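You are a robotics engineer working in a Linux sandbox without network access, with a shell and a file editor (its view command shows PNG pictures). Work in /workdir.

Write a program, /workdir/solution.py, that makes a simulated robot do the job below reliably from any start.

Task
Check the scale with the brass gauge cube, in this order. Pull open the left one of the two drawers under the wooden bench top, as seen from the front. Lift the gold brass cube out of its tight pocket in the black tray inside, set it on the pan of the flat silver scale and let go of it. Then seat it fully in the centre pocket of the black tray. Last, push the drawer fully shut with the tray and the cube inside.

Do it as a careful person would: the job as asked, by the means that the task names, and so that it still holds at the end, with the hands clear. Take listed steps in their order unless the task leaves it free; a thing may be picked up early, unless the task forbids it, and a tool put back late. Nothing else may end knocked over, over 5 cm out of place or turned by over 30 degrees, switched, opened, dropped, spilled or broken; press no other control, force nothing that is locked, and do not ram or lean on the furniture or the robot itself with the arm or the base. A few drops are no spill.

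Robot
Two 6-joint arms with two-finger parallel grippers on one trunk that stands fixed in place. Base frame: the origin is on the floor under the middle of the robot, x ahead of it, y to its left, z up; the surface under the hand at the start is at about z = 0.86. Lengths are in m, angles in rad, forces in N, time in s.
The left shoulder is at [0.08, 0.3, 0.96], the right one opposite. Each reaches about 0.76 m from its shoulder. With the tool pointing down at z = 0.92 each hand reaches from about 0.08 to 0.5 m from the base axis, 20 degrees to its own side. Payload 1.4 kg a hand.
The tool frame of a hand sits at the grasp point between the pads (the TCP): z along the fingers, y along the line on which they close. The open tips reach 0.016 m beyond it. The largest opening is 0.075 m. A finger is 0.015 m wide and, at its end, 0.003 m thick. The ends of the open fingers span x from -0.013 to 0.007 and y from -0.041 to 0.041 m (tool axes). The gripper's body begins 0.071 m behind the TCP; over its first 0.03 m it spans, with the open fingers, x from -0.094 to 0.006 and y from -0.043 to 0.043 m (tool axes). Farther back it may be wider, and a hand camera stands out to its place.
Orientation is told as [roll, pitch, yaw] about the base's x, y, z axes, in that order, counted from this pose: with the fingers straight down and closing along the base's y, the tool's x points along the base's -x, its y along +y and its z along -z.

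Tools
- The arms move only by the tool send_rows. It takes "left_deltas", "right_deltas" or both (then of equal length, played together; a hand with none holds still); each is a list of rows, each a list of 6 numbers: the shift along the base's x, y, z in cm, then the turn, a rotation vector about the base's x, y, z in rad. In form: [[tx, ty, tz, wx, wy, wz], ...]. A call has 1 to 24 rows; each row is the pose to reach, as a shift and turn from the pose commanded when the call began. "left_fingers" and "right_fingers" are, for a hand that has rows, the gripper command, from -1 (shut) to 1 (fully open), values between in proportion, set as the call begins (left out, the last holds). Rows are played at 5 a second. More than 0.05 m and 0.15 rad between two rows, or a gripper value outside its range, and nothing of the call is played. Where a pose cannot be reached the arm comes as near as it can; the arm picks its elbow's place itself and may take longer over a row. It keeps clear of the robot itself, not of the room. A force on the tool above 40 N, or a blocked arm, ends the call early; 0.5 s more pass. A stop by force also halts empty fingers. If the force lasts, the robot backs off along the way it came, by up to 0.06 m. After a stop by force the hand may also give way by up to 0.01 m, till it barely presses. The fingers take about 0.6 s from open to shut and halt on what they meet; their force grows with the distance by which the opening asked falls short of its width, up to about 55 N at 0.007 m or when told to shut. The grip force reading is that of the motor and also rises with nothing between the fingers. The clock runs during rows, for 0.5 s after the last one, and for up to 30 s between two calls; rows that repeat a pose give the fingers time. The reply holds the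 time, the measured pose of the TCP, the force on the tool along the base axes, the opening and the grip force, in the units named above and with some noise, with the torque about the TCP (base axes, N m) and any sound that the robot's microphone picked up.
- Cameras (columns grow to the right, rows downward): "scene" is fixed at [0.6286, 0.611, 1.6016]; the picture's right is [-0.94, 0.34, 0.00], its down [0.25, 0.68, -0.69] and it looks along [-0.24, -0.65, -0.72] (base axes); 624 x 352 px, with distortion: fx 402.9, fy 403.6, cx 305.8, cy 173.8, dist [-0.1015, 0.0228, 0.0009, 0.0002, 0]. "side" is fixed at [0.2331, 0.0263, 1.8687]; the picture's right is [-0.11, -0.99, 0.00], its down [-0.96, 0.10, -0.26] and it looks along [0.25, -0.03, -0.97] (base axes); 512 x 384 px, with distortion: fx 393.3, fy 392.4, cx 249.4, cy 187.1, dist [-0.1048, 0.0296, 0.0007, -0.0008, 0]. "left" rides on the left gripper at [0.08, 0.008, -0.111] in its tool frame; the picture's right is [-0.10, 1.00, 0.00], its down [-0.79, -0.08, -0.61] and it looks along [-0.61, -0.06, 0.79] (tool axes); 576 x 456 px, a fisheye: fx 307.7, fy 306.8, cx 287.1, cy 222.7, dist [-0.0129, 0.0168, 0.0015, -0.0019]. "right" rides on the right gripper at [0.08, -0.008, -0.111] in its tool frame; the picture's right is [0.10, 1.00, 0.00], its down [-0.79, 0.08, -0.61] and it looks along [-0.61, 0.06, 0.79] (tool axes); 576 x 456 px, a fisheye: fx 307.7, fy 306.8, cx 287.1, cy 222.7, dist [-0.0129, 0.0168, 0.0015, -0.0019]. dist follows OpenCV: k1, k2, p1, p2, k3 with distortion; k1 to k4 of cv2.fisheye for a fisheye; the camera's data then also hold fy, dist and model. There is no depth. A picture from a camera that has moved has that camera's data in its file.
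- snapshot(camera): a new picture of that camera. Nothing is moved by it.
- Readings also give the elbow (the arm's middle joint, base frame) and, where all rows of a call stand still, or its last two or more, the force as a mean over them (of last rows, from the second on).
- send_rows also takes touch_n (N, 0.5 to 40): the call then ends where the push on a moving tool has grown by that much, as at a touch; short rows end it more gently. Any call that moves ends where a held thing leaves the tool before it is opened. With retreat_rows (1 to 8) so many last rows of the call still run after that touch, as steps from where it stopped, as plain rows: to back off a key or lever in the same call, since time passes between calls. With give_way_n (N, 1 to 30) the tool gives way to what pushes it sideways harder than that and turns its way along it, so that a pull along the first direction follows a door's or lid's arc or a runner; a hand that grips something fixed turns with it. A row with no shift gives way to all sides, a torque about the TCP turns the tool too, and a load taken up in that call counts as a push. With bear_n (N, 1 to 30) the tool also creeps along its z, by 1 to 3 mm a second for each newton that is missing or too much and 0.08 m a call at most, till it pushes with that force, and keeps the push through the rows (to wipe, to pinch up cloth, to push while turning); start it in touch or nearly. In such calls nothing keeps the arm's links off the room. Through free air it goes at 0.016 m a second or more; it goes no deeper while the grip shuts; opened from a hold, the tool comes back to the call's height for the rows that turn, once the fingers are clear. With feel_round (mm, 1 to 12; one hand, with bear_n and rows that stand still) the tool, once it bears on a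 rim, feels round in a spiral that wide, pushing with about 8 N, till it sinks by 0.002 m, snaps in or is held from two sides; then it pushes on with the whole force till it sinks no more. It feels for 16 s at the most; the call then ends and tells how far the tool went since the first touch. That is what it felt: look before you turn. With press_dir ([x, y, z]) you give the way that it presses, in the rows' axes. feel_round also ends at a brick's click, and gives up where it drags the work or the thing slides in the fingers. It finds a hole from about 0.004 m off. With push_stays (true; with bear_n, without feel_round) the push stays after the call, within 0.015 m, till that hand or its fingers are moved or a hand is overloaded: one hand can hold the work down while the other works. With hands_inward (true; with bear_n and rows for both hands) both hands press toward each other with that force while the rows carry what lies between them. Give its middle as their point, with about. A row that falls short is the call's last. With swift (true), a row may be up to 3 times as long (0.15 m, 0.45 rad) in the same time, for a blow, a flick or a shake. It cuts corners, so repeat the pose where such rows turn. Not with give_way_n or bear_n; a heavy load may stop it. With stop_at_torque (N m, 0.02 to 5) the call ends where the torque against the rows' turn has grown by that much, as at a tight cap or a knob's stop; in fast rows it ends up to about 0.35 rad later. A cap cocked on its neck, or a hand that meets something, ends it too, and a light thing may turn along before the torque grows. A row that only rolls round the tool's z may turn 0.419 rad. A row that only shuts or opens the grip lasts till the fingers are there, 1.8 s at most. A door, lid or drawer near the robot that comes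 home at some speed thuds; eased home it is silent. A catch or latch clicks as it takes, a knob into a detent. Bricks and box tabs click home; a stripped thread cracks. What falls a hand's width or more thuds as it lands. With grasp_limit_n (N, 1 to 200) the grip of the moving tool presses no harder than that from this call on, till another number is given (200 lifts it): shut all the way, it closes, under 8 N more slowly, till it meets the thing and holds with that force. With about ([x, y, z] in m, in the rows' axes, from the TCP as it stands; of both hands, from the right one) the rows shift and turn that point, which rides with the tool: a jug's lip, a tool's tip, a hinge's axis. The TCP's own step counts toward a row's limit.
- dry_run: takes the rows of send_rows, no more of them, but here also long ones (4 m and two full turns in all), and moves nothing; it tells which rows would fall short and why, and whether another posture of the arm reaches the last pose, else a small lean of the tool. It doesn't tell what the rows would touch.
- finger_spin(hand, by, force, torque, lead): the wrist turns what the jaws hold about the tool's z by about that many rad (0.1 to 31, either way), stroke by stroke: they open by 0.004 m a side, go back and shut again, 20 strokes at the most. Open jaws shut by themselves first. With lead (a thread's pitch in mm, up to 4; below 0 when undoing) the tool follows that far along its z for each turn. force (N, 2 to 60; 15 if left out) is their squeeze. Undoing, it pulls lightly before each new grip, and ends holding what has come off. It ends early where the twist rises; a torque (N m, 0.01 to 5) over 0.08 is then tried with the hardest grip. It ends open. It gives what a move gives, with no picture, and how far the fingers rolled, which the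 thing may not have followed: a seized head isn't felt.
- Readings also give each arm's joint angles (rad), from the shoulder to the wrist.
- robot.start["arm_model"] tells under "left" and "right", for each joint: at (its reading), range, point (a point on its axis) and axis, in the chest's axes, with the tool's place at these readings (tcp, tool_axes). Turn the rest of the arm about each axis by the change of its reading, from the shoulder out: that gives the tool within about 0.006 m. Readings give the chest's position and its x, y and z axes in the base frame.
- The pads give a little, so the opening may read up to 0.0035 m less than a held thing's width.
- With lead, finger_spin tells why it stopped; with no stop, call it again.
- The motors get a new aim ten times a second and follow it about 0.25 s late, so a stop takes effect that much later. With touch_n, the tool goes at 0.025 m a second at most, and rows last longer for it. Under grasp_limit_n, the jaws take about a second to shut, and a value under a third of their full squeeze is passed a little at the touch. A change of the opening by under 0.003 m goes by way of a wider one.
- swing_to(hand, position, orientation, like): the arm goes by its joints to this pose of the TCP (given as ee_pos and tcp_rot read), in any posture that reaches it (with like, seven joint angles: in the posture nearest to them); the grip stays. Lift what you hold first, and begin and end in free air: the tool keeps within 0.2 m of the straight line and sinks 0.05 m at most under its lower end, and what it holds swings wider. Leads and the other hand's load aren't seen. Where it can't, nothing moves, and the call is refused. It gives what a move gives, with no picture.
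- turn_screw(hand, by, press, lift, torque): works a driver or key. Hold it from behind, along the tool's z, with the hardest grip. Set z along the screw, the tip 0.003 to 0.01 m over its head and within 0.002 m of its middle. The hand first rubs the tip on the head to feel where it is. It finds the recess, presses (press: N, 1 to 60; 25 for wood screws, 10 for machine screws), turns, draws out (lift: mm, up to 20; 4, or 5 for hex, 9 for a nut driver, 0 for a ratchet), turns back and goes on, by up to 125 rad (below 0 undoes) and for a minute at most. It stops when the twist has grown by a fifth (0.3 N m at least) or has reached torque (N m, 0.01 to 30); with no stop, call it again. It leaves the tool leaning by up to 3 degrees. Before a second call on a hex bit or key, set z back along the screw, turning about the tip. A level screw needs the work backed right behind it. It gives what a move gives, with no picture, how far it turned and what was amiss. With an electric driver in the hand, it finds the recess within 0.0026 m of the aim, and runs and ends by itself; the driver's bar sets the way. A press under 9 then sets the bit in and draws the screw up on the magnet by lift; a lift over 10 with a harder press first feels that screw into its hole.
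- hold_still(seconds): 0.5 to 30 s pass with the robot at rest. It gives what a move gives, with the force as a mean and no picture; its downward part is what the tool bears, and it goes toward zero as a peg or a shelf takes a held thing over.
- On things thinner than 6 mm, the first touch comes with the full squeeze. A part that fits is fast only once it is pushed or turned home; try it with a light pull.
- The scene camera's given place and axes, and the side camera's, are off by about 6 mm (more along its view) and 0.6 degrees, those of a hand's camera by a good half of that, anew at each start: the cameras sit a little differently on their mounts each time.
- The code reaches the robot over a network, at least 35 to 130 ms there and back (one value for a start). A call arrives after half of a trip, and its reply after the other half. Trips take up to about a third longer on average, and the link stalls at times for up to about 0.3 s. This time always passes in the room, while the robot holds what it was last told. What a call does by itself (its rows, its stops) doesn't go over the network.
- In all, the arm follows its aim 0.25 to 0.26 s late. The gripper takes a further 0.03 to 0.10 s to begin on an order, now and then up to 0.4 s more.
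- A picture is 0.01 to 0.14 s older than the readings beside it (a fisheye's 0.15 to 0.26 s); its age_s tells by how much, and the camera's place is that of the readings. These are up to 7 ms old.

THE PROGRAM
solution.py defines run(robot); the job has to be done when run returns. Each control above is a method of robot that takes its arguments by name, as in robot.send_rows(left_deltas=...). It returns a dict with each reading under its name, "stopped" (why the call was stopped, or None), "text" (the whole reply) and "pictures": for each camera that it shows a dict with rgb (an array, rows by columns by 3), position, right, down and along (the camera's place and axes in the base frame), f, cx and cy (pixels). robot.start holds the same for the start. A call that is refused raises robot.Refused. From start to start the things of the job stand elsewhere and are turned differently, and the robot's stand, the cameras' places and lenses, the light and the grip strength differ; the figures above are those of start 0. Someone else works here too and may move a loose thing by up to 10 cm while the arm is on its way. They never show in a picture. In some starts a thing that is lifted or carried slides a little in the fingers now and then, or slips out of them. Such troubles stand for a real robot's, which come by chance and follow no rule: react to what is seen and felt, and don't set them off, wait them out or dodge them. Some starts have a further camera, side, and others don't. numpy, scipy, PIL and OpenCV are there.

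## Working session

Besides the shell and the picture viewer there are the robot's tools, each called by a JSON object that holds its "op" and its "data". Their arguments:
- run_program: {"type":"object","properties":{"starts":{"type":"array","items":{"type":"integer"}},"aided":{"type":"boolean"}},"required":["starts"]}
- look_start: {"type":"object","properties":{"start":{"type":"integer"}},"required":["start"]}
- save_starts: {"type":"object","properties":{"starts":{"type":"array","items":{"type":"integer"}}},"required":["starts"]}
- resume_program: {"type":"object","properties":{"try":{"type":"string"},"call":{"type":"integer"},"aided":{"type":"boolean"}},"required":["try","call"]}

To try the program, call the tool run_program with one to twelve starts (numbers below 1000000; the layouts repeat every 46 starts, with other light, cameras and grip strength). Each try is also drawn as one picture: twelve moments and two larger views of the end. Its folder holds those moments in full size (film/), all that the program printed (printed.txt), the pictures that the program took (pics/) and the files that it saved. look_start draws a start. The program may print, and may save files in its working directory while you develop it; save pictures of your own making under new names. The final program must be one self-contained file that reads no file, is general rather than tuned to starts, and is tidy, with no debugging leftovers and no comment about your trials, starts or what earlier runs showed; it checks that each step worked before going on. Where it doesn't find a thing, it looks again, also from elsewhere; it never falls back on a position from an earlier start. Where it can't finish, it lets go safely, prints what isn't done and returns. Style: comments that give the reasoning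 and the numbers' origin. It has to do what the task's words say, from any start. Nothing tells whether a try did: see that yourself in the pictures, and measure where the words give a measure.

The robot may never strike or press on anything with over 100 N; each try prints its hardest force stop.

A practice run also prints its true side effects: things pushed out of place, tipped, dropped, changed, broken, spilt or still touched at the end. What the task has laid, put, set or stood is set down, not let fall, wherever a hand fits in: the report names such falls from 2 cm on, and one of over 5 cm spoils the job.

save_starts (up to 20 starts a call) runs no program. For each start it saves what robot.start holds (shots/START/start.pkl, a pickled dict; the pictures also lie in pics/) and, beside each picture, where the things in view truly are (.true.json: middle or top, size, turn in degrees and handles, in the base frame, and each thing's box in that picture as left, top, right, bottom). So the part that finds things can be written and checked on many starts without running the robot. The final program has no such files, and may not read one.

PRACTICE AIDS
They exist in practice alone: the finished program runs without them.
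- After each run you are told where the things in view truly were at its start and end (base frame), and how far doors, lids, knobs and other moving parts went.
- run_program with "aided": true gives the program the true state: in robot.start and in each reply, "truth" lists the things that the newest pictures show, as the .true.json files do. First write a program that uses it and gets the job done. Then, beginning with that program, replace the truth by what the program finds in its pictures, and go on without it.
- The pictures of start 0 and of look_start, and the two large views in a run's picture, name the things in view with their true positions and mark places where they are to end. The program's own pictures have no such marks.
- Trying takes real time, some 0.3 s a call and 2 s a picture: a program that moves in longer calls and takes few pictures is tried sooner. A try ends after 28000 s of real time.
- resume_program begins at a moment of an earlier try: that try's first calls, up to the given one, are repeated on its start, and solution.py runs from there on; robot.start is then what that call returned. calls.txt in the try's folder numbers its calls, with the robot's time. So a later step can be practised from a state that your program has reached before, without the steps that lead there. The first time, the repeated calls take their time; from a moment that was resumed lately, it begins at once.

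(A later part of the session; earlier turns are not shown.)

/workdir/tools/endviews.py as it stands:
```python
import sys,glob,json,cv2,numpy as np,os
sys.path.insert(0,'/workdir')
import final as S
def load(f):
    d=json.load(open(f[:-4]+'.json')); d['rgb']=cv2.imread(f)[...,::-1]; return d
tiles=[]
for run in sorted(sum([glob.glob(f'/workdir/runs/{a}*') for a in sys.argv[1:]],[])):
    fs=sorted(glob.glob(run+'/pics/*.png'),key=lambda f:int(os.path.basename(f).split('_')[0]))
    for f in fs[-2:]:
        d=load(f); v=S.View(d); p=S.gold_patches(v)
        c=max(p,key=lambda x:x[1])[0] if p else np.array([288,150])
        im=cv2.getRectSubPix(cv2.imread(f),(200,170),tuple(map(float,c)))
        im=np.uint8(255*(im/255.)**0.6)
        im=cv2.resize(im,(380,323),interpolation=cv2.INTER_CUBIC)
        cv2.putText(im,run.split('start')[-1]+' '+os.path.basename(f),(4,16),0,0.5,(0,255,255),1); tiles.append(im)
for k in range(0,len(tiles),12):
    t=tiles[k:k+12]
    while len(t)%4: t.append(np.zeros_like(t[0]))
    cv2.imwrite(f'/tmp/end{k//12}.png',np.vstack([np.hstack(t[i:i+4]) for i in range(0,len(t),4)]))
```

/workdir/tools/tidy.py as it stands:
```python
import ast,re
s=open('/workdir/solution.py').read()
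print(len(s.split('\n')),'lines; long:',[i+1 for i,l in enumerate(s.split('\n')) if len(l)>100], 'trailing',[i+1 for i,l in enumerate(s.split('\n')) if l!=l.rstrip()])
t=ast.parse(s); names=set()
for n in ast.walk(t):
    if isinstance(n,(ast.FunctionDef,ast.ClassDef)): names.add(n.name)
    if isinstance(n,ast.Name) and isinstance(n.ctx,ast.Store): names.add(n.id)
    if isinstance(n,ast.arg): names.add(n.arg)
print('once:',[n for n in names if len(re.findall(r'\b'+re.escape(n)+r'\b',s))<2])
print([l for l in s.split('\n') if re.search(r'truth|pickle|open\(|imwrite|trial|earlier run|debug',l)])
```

View /tmp/pans.png

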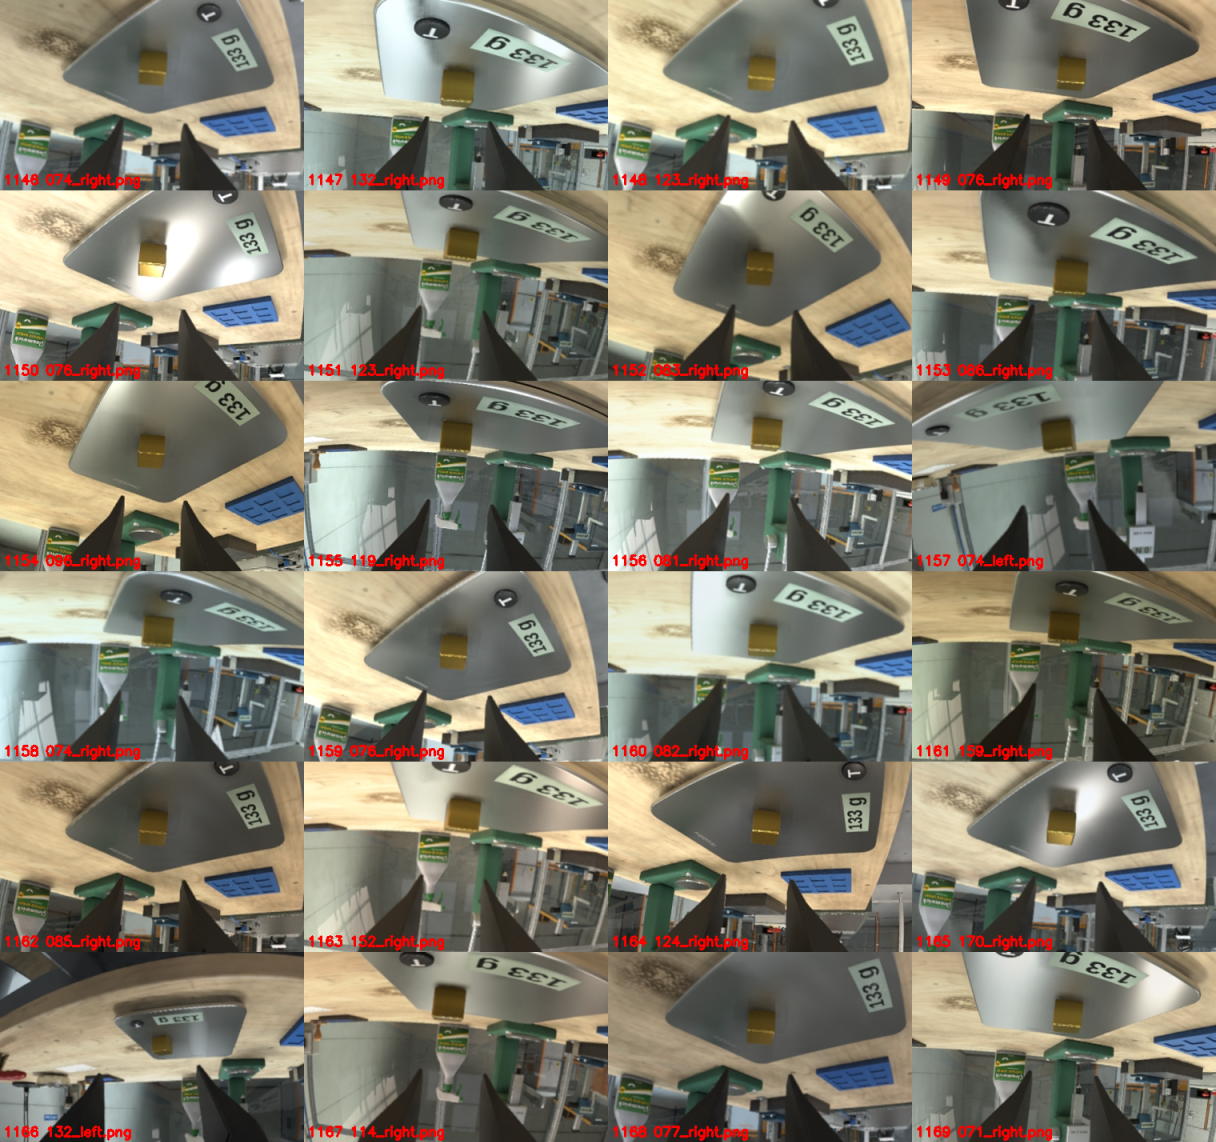

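View /tmp/ends.png

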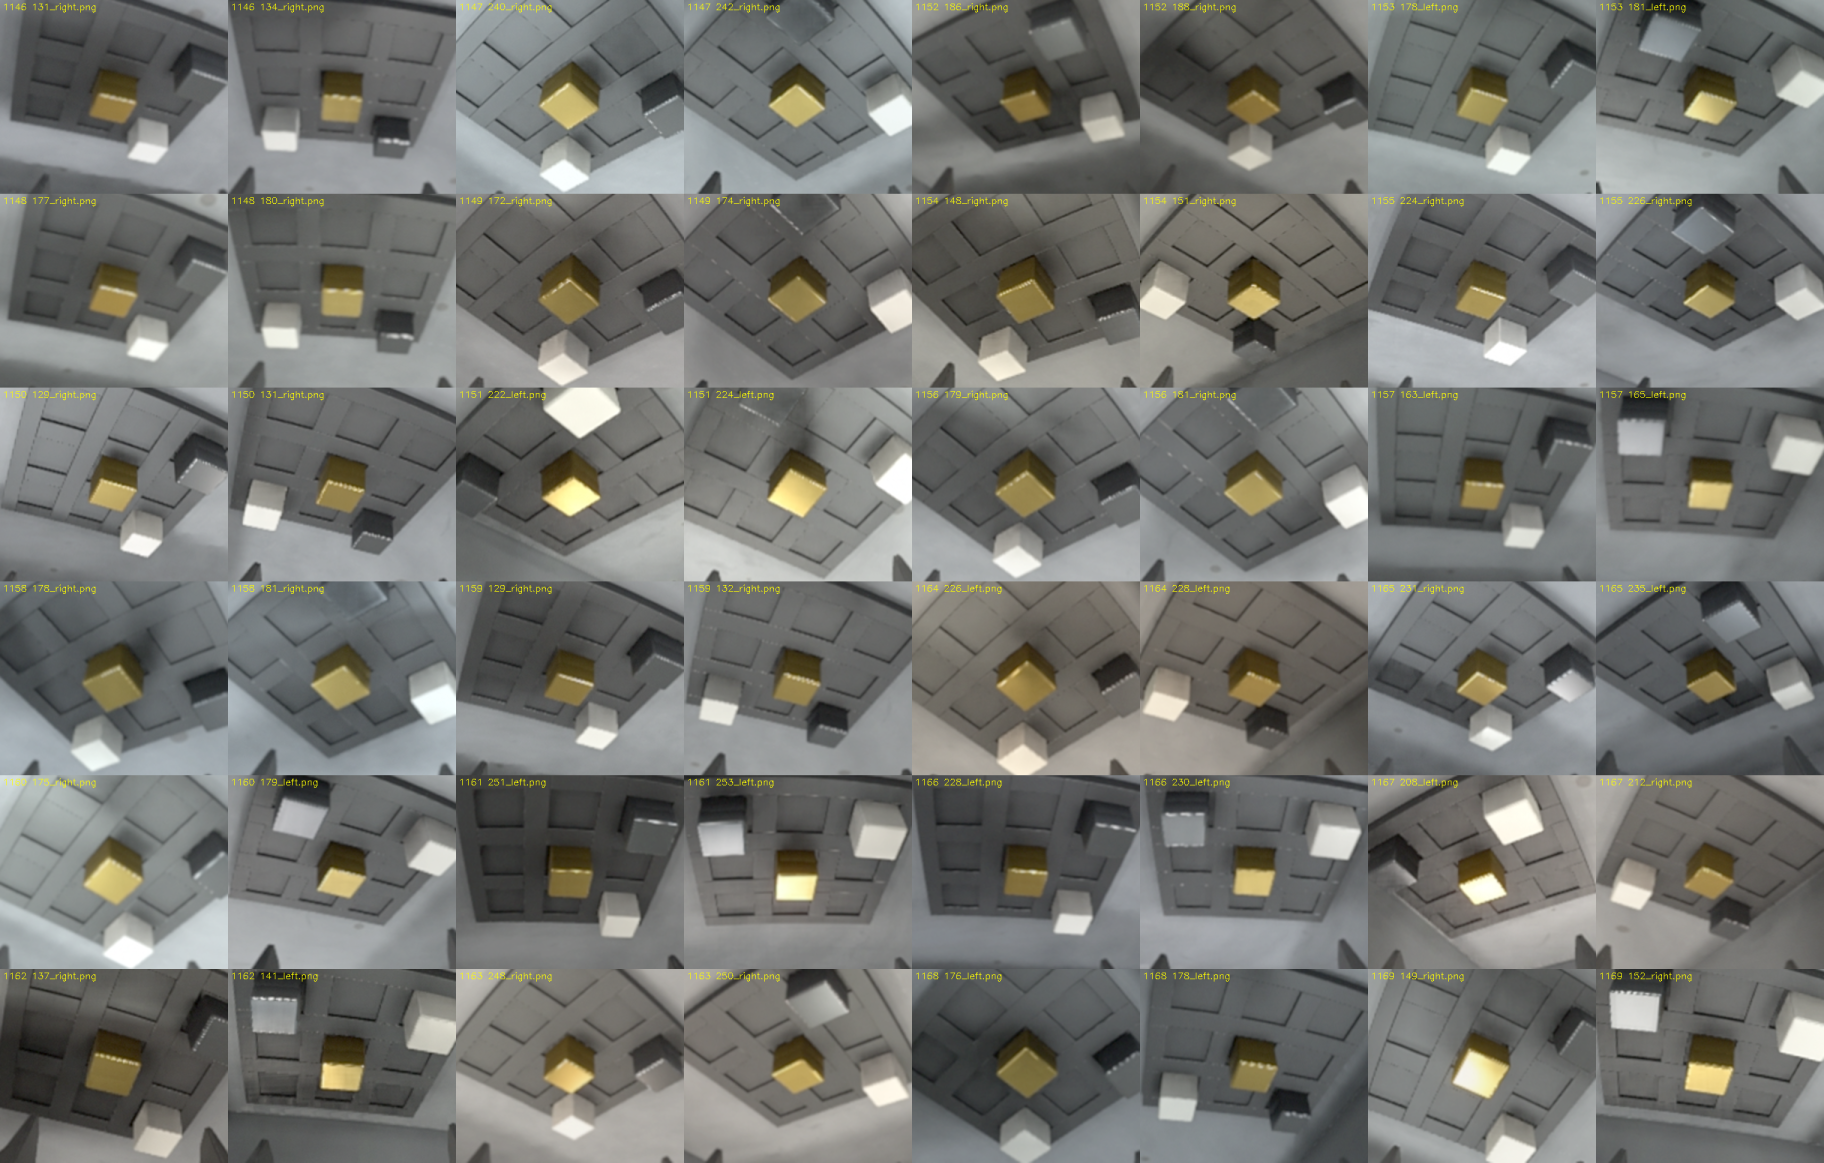

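{"op": "run_program", "data": {"starts": [1170,1171,1172,1173,1174,1175,1176,1177,1178,1179,1180,1181]}}

```text
start 1170: the program ran to its end; ended at 208 s after 132 calls; force stops 0; side effects: none; picture: runs/071_start1170/film.png
truly, at the start (base frame, m): left inspection bench drawer middle [0.851, -0.237, 0.737], slid to 0.0 (shut 0.0, open 0.445); parts scale pan top [0.684, -0.331, 0.878], turned -135.0 degrees; parts scale tare button middle [0.572, -0.296, 0.879], slid to -0.0 (shut 0.0, open 0.002); hand brush middle [0.318, -0.573, 0.899], turned -132.0 degrees; parts scale middle [0.672, -0.318, 0.869], turned -135.0 degrees
truly, at the end (base frame, m): left inspection bench drawer middle [0.851, -0.237, 0.737], slid to -0.0 (shut 0.0, open 0.445); parts scale pan top [0.684, -0.331, 0.878], turned -135.0 degrees; hand brush middle [0.318, -0.573, 0.899], turned -132.0 degrees; parts scale tare button middle [0.572, -0.296, 0.879], slid to -0.0 (shut 0.0, open 0.002)
truly, parts that move: left inspection bench drawer slides from 0 (shut) to 445 (open) mm: 0 at the start, 0 to 400.2 on the way, -0 at the end; parts scale tare button slides from 0 (shut) to 2 (open) mm: -0 at the start, -0 to -0 on the way, -0 at the end; press ram slides from 0 (shut) to 38 (open) mm: -0 at the start, -0 to -0 on the way, -0 at the end; press lever turns from 0 (shut) to 90 (open) degrees: -0 at the start, -0 to -0 on the way, -0 at the end
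Done: open the left drawer.
Done: set the cube on the scale.
Done: seat the cube in the centre pocket.
Done: shut the drawer.

start 1171: the program ran to its end; ended at 253 s after 160 calls; force stops 0; side effects: none; picture: runs/071_start1171/film.png
truly, at the start (base frame, m): left inspection bench drawer middle [0.819, -0.016, 0.737], slid to 0.0 (shut 0.0, open 0.445); parts scale pan top [0.768, -0.2, 0.878], turned -90.0 degrees; blue cube tray middle [0.74, 0.05, 0.865], turned -90.0 degrees
truly, at the end (base frame, m): left inspection bench drawer middle [0.819, -0.016, 0.737], slid to -0.0 (shut 0.0, open 0.445); parts scale pan top [0.768, -0.2, 0.878], turned -90.0 degrees
truly, parts that move: left inspection bench drawer slides from 0 (shut) to 445 (open) mm: 0 at the start, 0 to 367.8 on the way, -0 at the end; parts scale tare button slides from 0 (shut) to 2 (open) mm: -0 at the start, -0 to -0 on the way, -0 at the end; press ram slides from 0 (shut) to 38 (open) mm: -0 at the start, -0 to -0 on the way, -0 at the end; press lever turns from 0 (shut) to 90 (open) degrees: -0 at the start, -0 to -0 on the way, -0 at the end
Done: open the left drawer.
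Done: set the cube on the scale.
Done: seat the cube in the centre pocket.
Done: shut the drawer.

start 1172: the program ran to its end; ended at 284 s after 199 calls; force stops 0; side effects: none; picture: runs/071_start1172/film.png
truly, at the start (base frame, m): left inspection bench drawer middle [0.869, 0.034, 0.737], slid to 0.0 (shut 0.0, open 0.445); parts scale pan top [0.818, -0.15, 0.878], turned -90.0 degrees; parts scale tare button middle [0.714, -0.205, 0.879], slid to -0.0 (shut 0.0, open 0.002)
truly, at the end (base frame, m): left inspection bench drawer middle [0.869, 0.034, 0.737], slid to -0.0 (shut 0.0, open 0.445); brass cube middle [0.837, -0.081, 0.727], turned 0.0 degrees; parts scale pan top [0.818, -0.15, 0.878], turned -90.0 degrees
truly, parts that move: left inspection bench drawer slides from 0 (shut) to 445 (open) mm: 0 at the start, 0 to 409 on the way, -0 at the end; parts scale tare button slides from 0 (shut) to 2 (open) mm: -0 at the start, -0 to -0 on the way, -0 at the end; press ram slides from 0 (shut) to 38 (open) mm: -0 at the start, -0 to -0 on the way, -0 at the end; right inspection bench drawer slides from 0 (shut) to 445 (open) mm: 0 at the start, 0 to 0 on the way, 0 at the end
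Done: open the left drawer.
Done: set the cube on the scale.
Done: seat the cube in the centre pocket.
Done: shut the drawer.

start 1173: the program ran to its end; ended at 198 s after 116 calls; force stops 0; side effects: none; picture: runs/071_start1173/film.png
truly, at the start (base frame, m): left inspection bench drawer middle [0.78, -0.167, 0.737], slid to 0.0 (shut 0.0, open 0.445); parts scale pan top [0.614, -0.26, 0.878], turned -135.0 degrees; parts scale tare button middle [0.501, -0.226, 0.879], slid to -0.0 (shut 0.0, open 0.002); parts scale middle [0.601, -0.247, 0.869], turned -135.0 degrees; hand brush middle [0.247, -0.502, 0.899], turned -132.0 degrees; inspection card middle [0.467, -0.636, 0.86], turned -131.0 degrees; right inspection bench drawer middle [0.28, -0.667, 0.737], slid to 0.0 (shut 0.0, open 0.445); blue cube tray middle [0.771, -0.064, 0.865], turned -135.0 degrees
truly, at the end (base frame, m): left inspection bench drawer middle [0.78, -0.167, 0.737], slid to -0.0 (shut 0.0, open 0.445); parts scale pan top [0.614, -0.26, 0.878], turned -135.0 degrees; hand brush middle [0.247, -0.502, 0.899], turned -132.0 degrees; inspection card middle [0.467, -0.636, 0.86], turned -131.0 degrees; parts scale tare button middle [0.501, -0.226, 0.879], slid to -0.0 (shut 0.0, open 0.002); right inspection bench drawer middle [0.28, -0.667, 0.737], slid to 0.0 (shut 0.0, open 0.445)
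truly, parts that move: left inspection bench drawer slides from 0 (shut) to 445 (open) mm: 0 at the start, 0 to 353.3 on the way, -0 at the end; parts scale tare button slides from 0 (shut) to 2 (open) mm: -0 at the start, -0 to -0 on the way, -0 at the end; right inspection bench drawer slides from 0 (shut) to 445 (open) mm: 0 at the start, 0 to 0 on the way, 0 at the end; press ram slides from 0 (shut) to 38 (open) mm: -0 at the start, -0 to -0 on the way, -0 at the end; press lever turns from 0 (shut) to 90 (open) degrees: -0 at the start, -0 to -0 on the way, -0 at the end
Done: open the left drawer.
Done: set the cube on the scale.
Done: seat the cube in the centre pocket.
Done: shut the drawer.

start 1174: the program ran to its end; ended at 229 s after 138 calls; force stops 2, the hardest at 44 N; side effects: none; picture: runs/071_start1174/film.png
truly, at the start (base frame, m): left inspection bench drawer middle [0.851, -0.167, 0.737], slid to 0.0 (shut 0.0, open 0.445); parts scale pan top [0.684, -0.26, 0.878], turned -135.0 degrees; parts scale tare button middle [0.572, -0.226, 0.879], slid to -0.0 (shut 0.0, open 0.002); hand brush middle [0.318, -0.502, 0.899], turned -132.0 degrees; parts scale middle [0.672, -0.247, 0.869], turned -135.0 degrees; inspection card middle [0.537, -0.636, 0.86], turned -131.0 degrees; right inspection bench drawer middle [0.35, -0.667, 0.737], slid to 0.0 (shut 0.0, open 0.445)
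truly, at the end (base frame, m): left inspection bench drawer middle [0.851, -0.167, 0.737], slid to -0.0 (shut 0.0, open 0.445); parts scale pan top [0.684, -0.26, 0.878], turned -135.0 degrees; hand brush middle [0.318, -0.502, 0.899], turned -132.0 degrees; inspection card middle [0.537, -0.636, 0.86], turned -131.0 degrees; right inspection bench drawer middle [0.35, -0.667, 0.737], slid to 0.0 (shut 0.0, open 0.445)
truly, parts that move: left inspection bench drawer slides from 0 (shut) to 445 (open) mm: 0 at the start, 0 to 427.8 on the way, -0 at the end; parts scale tare button slides from 0 (shut) to 2 (open) mm: -0 at the start, -0 to -0 on the way, -0 at the end; right inspection bench drawer slides from 0 (shut) to 445 (open) mm: 0 at the start, 0 to 0 on the way, 0 at the end; press ram slides from 0 (shut) to 38 (open) mm: -0 at the start, -0 to -0 on the way, -0 at the end; press lever turns from 0 (shut) to 90 (open) degrees: -0 at the start, -0 to -0 on the way, -0 at the end
Done: open the left drawer.
Setback: the cube has slipped out of the fingers.
Done: set the cube on the scale.
Done: seat the cube in the centre pocket.
Done: shut the drawer.

start 1175: the program ran to its end; ended at 285 s after 182 calls; force stops 0; side effects: none; picture: runs/071_start1175/film.png
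truly, at the start (base frame, m): left inspection bench drawer middle [0.851, -0.167, 0.737], slid to 0.0 (shut 0.0, open 0.445); parts scale pan top [0.684, -0.26, 0.878], turned -135.0 degrees; parts scale tare button middle [0.572, -0.226, 0.879], slid to -0.0 (shut 0.0, open 0.002); hand brush middle [0.318, -0.502, 0.899], turned -132.0 degrees; parts scale middle [0.672, -0.247, 0.869], turned -135.0 degrees; inspection card middle [0.537, -0.636, 0.86], turned -131.0 degrees; right inspection bench drawer middle [0.35, -0.667, 0.737], slid to 0.0 (shut 0.0, open 0.445)
truly, at the end (base frame, m): left inspection bench drawer middle [0.851, -0.167, 0.737], slid to -0.0 (shut 0.0, open 0.445); brass cube middle [0.793, -0.182, 0.727], turned -45.0 degrees; parts scale pan top [0.684, -0.26, 0.878], turned -135.0 degrees; black sample tray middle centre pocket top [0.794, -0.183, 0.715], turned -135.0 degrees; hand brush middle [0.318, -0.502, 0.899], turned -132.0 degrees; inspection card middle [0.537, -0.636, 0.86], turned -131.0 degrees
truly, parts that move: left inspection bench drawer slides from 0 (shut) to 445 (open) mm: 0 at the start, 0 to 434.8 on the way, -0 at the end; parts scale tare button slides from 0 (shut) to 2 (open) mm: -0 at the start, -0 to -0 on the way, -0 at the end; right inspection bench drawer slides from 0 (shut) to 445 (open) mm: 0 at the start, 0 to 0 on the way, 0 at the end; press ram slides from 0 (shut) to 38 (open) mm: -0 at the start, -0 to -0 on the way, -0 at the end; press lever turns from 0 (shut) to 90 (open) degrees: -0 at the start, -0 to -0 on the way, -0 at the end
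Done: open the left drawer.
Done: set the cube on the scale.
Setback: the cube has slipped out of the fingers.
Done: seat the cube in the centre pocket.
Done: shut the drawer.

start 1176: the program ran to its end; ended at 268 s after 171 calls; force stops 0; side effects: none; picture: runs/071_start1176/film.png
truly, at the start (base frame, m): left inspection bench drawer middle [0.819, -0.016, 0.737], slid to 0.0 (shut 0.0, open 0.445); parts scale pan top [0.768, -0.2, 0.878], turned -90.0 degrees; parts scale tare button middle [0.664, -0.255, 0.879], slid to -0.0 (shut 0.0, open 0.002)
truly, at the end (base frame, m): left inspection bench drawer middle [0.819, -0.016, 0.737], slid to -0.0 (shut 0.0, open 0.445); brass cube middle [0.796, -0.074, 0.727], turned -91.0 degrees; parts scale pan top [0.768, -0.2, 0.878], turned -90.0 degrees
truly, parts that move: left inspection bench drawer slides from 0 (shut) to 445 (open) mm: 0 at the start, 0 to 381.7 on the way, -0 at the end; parts scale tare button slides from 0 (shut) to 2 (open) mm: -0 at the start, -0 to -0 on the way, -0 at the end; press ram slides from 0 (shut) to 38 (open) mm: -0 at the start, -0 to -0 on the way, -0 at the end; press lever turns from 0 (shut) to 90 (open) degrees: -0 at the start, -0 to -0 on the way, -0 at the end; right inspection bench drawer slides from 0 (shut) to 445 (open) mm: 0 at the start, 0 to 0 on the way, 0 at the end
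Done: open the left drawer.
Done: set the cube on the scale.
Setback: the cube has slipped out of the fingers.
Done: seat the cube in the centre pocket.
Done: shut the drawer.

start 1177: the program ran to its end; ended at 215 s after 140 calls; force stops 0; side effects: none; picture: runs/071_start1177/film.png
truly, at the start (base frame, m): left inspection bench drawer middle [0.816, -0.131, 0.737], slid to 0.0 (shut 0.0, open 0.445); parts scale pan top [0.649, -0.225, 0.878], turned -135.0 degrees; parts scale tare button middle [0.537, -0.19, 0.879], slid to -0.0 (shut 0.0, open 0.002); hand brush middle [0.283, -0.467, 0.899], turned -132.0 degrees; parts scale middle [0.636, -0.212, 0.869], turned -135.0 degrees
truly, at the end (base frame, m): left inspection bench drawer middle [0.816, -0.131, 0.737], slid to -0.0 (shut 0.0, open 0.445); parts scale pan top [0.649, -0.225, 0.878], turned -135.0 degrees; hand brush middle [0.283, -0.467, 0.899], turned -132.0 degrees; inspection card middle [0.502, -0.601, 0.86], turned -131.0 degrees; right inspection bench drawer middle [0.315, -0.632, 0.737], slid to 0.0 (shut 0.0, open 0.445); microfibre cloth middle [0.096, -0.777, 0.863]; reject dish middle [0.431, -0.757, 0.881], turned -135.0 degrees
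truly, parts that move: left inspection bench drawer slides from 0 (shut) to 445 (open) mm: 0 at the start, 0 to 393.8 on the way, -0 at the end; parts scale tare button slides from 0 (shut) to 2 (open) mm: -0 at the start, -0 to -0 on the way, -0 at the end; right inspection bench drawer slides from 0 (shut) to 445 (open) mm: 0 at the start, 0 to 0 on the way, 0 at the end; press ram slides from 0 (shut) to 38 (open) mm: -0 at the start, -0 to -0 on the way, -0 at the end; press lever turns from 0 (shut) to 90 (open) degrees: -0 at the start, -0 to -0 on the way, -0 at the end
Done: open the left drawer.
Done: set the cube on the scale.
Setback: the cube has slipped out of the fingers.
Done: seat the cube in the centre pocket.
Done: shut the drawer.

start 1178: the program ran to its end; ended at 229 s after 149 calls; force stops 0; side effects: none; picture: runs/071_start1178/film.png
truly, at the start (base frame, m): left inspection bench drawer middle [0.819, -0.116, 0.737], slid to 0.0 (shut 0.0, open 0.445); parts scale pan top [0.768, -0.3, 0.878], turned -90.0 degrees; parts scale tare button middle [0.664, -0.355, 0.879], slid to -0.0 (shut 0.0, open 0.002)
truly, at the end (base frame, m): left inspection bench drawer middle [0.819, -0.116, 0.737], slid to -0.0 (shut 0.0, open 0.445); parts scale pan top [0.768, -0.3, 0.878], turned -90.0 degrees
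truly, parts that move: left inspection bench drawer slides from 0 (shut) to 445 (open) mm: 0 at the start, 0 to 389.1 on the way, -0 at the end; parts scale tare button slides from 0 (shut) to 2 (open) mm: -0 at the start, -0 to -0 on the way, -0 at the end; press ram slides from 0 (shut) to 38 (open) mm: -0 at the start, -0 to -0 on the way, -0 at the end; press lever turns from 0 (shut) to 90 (open) degrees: -0 at the start, -0 to -0 on the way, -0 at the end
Done: open the left drawer.
Done: set the cube on the scale.
Done: seat the cube in the centre pocket.
Done: shut the drawer.

start 1179: the program ran to its end; ended at 233 s after 135 calls; force stops 0; side effects: none; picture: runs/071_start1179/film.png
truly, at the start (base frame, m): left inspection bench drawer middle [0.78, -0.237, 0.737], slid to 0.0 (shut 0.0, open 0.445); parts scale pan top [0.614, -0.331, 0.878], turned -135.0 degrees; parts scale tare button middle [0.501, -0.296, 0.879], slid to -0.0 (shut 0.0, open 0.002); parts scale middle [0.601, -0.318, 0.869], turned -135.0 degrees; hand brush middle [0.247, -0.573, 0.899], turned -132.0 degrees
truly, at the end (base frame, m): left inspection bench drawer middle [0.78, -0.237, 0.737], slid to 0.0 (shut 0.0, open 0.445); brass cube middle [0.772, -0.439, 0.727], turned -135.0 degrees; parts scale pan top [0.614, -0.331, 0.878], turned -135.0 degrees; hand brush middle [0.247, -0.573, 0.899], turned -132.0 degrees; parts scale tare button middle [0.501, -0.296, 0.879], slid to -0.0 (shut 0.0, open 0.002); inspection card middle [0.467, -0.707, 0.86], turned -131.0 degrees; parts scale middle [0.601, -0.318, 0.869], turned -135.0 degrees
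truly, parts that move: left inspection bench drawer slides from 0 (shut) to 445 (open) mm: 0 at the start, 0 to 379.9 on the way, 0 at the end; parts scale tare button slides from 0 (shut) to 2 (open) mm: -0 at the start, -0 to -0 on the way, -0 at the end; press ram slides from 0 (shut) to 38 (open) mm: -0 at the start, -0 to -0 on the way, -0 at the end; press lever turns from 0 (shut) to 90 (open) degrees: -0 at the start, -0 to -0 on the way, -0 at the end
Done: open the left drawer.
Done: set the cube on the scale.
Done: seat the cube in the centre pocket.
Done: shut the drawer.

start 1180: the program ran to its end; ended at 276 s after 183 calls; force stops 0; side effects: none; picture: runs/071_start1180/film.png
truly, at the start (base frame, m): left inspection bench drawer middle [0.78, -0.167, 0.737], slid to 0.0 (shut 0.0, open 0.445); parts scale pan top [0.614, -0.26, 0.878], turned -135.0 degrees; parts scale tare button middle [0.501, -0.226, 0.879], slid to -0.0 (shut 0.0, open 0.002); parts scale middle [0.601, -0.247, 0.869], turned -135.0 degrees; hand brush middle [0.247, -0.502, 0.899], turned -132.0 degrees; inspection card middle [0.467, -0.636, 0.86], turned -131.0 degrees; right inspection bench drawer middle [0.28, -0.667, 0.737], slid to 0.0 (shut 0.0, open 0.445); blue cube tray middle [0.771, -0.064, 0.865], turned -135.0 degrees
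truly, at the end (base frame, m): left inspection bench drawer middle [0.78, -0.166, 0.737], slid to 0.0 (shut 0.0, open 0.445); brass cube middle [0.754, -0.156, 0.727], turned 39.0 degrees; parts scale pan top [0.614, -0.26, 0.878], turned -135.0 degrees; black sample tray middle centre pocket top [0.753, -0.155, 0.715], turned -140.0 degrees; hand brush middle [0.247, -0.502, 0.899], turned -132.0 degrees; inspection card middle [0.467, -0.636, 0.86], turned -131.0 degrees; parts scale tare button middle [0.501, -0.226, 0.879], slid to -0.0 (shut 0.0, open 0.002); right inspection bench drawer middle [0.28, -0.667, 0.737], slid to 0.0 (shut 0.0, open 0.445); reject dish middle [0.396, -0.792, 0.881], turned -135.0 degrees
truly, parts that move: left inspection bench drawer slides from 0 (shut) to 445 (open) mm: 0 at the start, 0 to 342.4 on the way, 0 at the end; parts scale tare button slides from 0 (shut) to 2 (open) mm: -0 at the start, -0 to -0 on the way, -0 at the end; right inspection bench drawer slides from 0 (shut) to 445 (open) mm: 0 at the start, 0 to 0 on the way, 0 at the end; press ram slides from 0 (shut) to 38 (open) mm: -0 at the start, -0 to -0 on the way, -0 at the end; press lever turns from 0 (shut) to 90 (open) degrees: -0 at the start, -0 to -0 on the way, -0 at the end
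Done: open the left drawer.
Done: set the cube on the scale.
Done: seat the cube in the centre pocket.
Done: shut the drawer.

start 1181: the program ran to its end; ended at 298 s after 196 calls; force stops 0; side effects: none; picture: runs/071_start1181/film.png
truly, at the start (base frame, m): left inspection bench drawer middle [0.869, 0.034, 0.737], slid to 0.0 (shut 0.0, open 0.445); parts scale pan top [0.818, -0.15, 0.878], turned -90.0 degrees; parts scale tare button middle [0.714, -0.205, 0.879], slid to -0.0 (shut 0.0, open 0.002)
truly, at the end (base frame, m): left inspection bench drawer middle [0.869, 0.034, 0.737], slid to -0.0 (shut 0.0, open 0.445); parts scale pan top [0.818, -0.15, 0.878], turned -90.0 degrees
truly, parts that move: left inspection bench drawer slides from 0 (shut) to 445 (open) mm: 0 at the start, 0 to 429 on the way, -0 at the end; parts scale tare button slides from 0 (shut) to 2 (open) mm: -0 at the start, -0 to -0 on the way, -0 at the end; press ram slides from 0 (shut) to 38 (open) mm: -0 at the start, -0 to -0 on the way, -0 at the end
Done: open the left drawer.
Done: set the cube on the scale.
Done: seat the cube in the centre pocket.
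Done: shut the drawer.
```

```bash
cd /workdir && python3 tools/panviews.py 071_ ; python3 tools/endviews.py 071_; python3 -c "
import cv2,numpy as np
r=lambda f:cv2.imread('/tmp/'+f+'.png')
e=np.hstack([r('end0'),r('end1')]); p=r('pan0'); e=cv2.resize(e,(p.shape[1],e.shape[0]*p.shape[1]//e.shape[1]),interpolation=cv2.INTER_AREA)
cv2.imwrite('/tmp/last.png',np.vstack([p,e]))
"
echo tries $(ls -d runs/068_* runs/069_* runs/07[01]_* | wc -l)
echo complete $(grep -l "Done: shut the drawer" runs/06[89]_*/printed.txt runs/07[01]_*/printed.txt | wc -l)
echo slip tries $(grep -l "slipped" runs/06[89]_*/printed.txt runs/07[01]_*/printed.txt | wc -l)
cat runs/06[89]_*/printed.txt runs/07[01]_*/printed.txt | grep -v "^Done" | sort | uniq -c
md5sum solution.py solution_final_v17.py; python3 tools/tidy.py; grep -nE "open\(|pickle|truth|imwrite|start [0-9]|trial|debug" solution.py; sed -n 1,28p solution.py
```

```text
tries 48
complete 48
slip tries 12
      1 Setback: no grip on the cube is within reach.
     14 Setback: the cube has slipped out of the fingers.
      4 Setback: the cube is not where it was.
      1 Setback: the cube's place has turned out to be beyond reach.
      2 Setback: the fingers did not close squarely on the cube.
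      1 Setback: the scale has been moved.
      3 Setback: the tray has been moved.
76146d145ed7d71e2bcdd4de5279bb36  solution.py
76146d145ed7d71e2bcdd4de5279bb36  solution_final_v17.py
1915 lines; long: [] trailing []
once: ['run', '__matmul__']
[]
"""Check the scale with the brass gauge cube: open the left drawer, set the cube on the
scale's pan, seat it in the tray's centre pocket, and shut the drawer.

The arms' readings are off by far more than the pocket's play, so the hands' cameras steer all
fine work.  Known outlines (bench front, handle, tray, scale, cube) are fitted to each picture,
and the arm's reckoning is set right by them.  Each step is checked by sight, grip or sound,
and is taken up again from a fresh look if the cube slips or a thing has been moved.
"""

import copy
import itertools
import time
from typing import NamedTuple

import cv2
import numpy as np
from scipy.spatial.transform import Rotation

# ---------------------------------------------------------------------------
# Poses
# ---------------------------------------------------------------------------

DEG = np.pi / 180
FORWARD, LEFTWARD, UP = np.eye(3)
TOOL_DOWN = np.diag([-1.0, 1.0, -1.0])  # the tool's axes at roll = pitch = yaw = 0


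def about(axis, angle):
```

View /tmp/last.png

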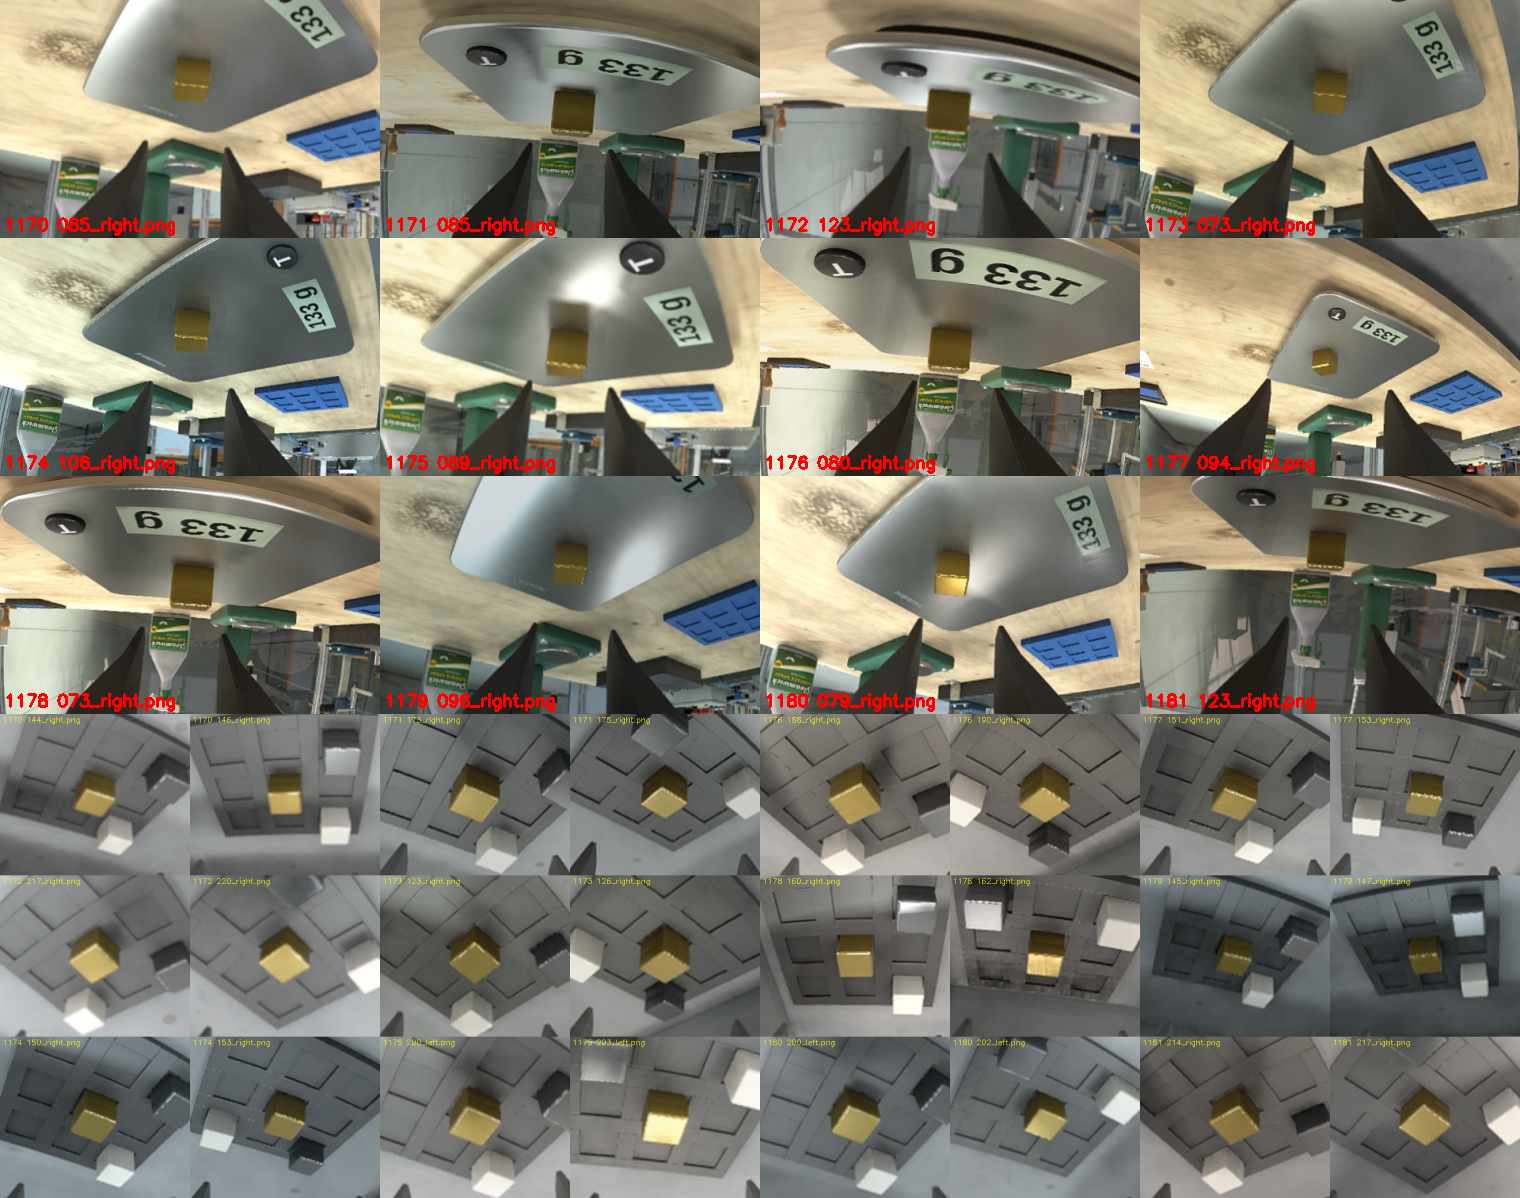

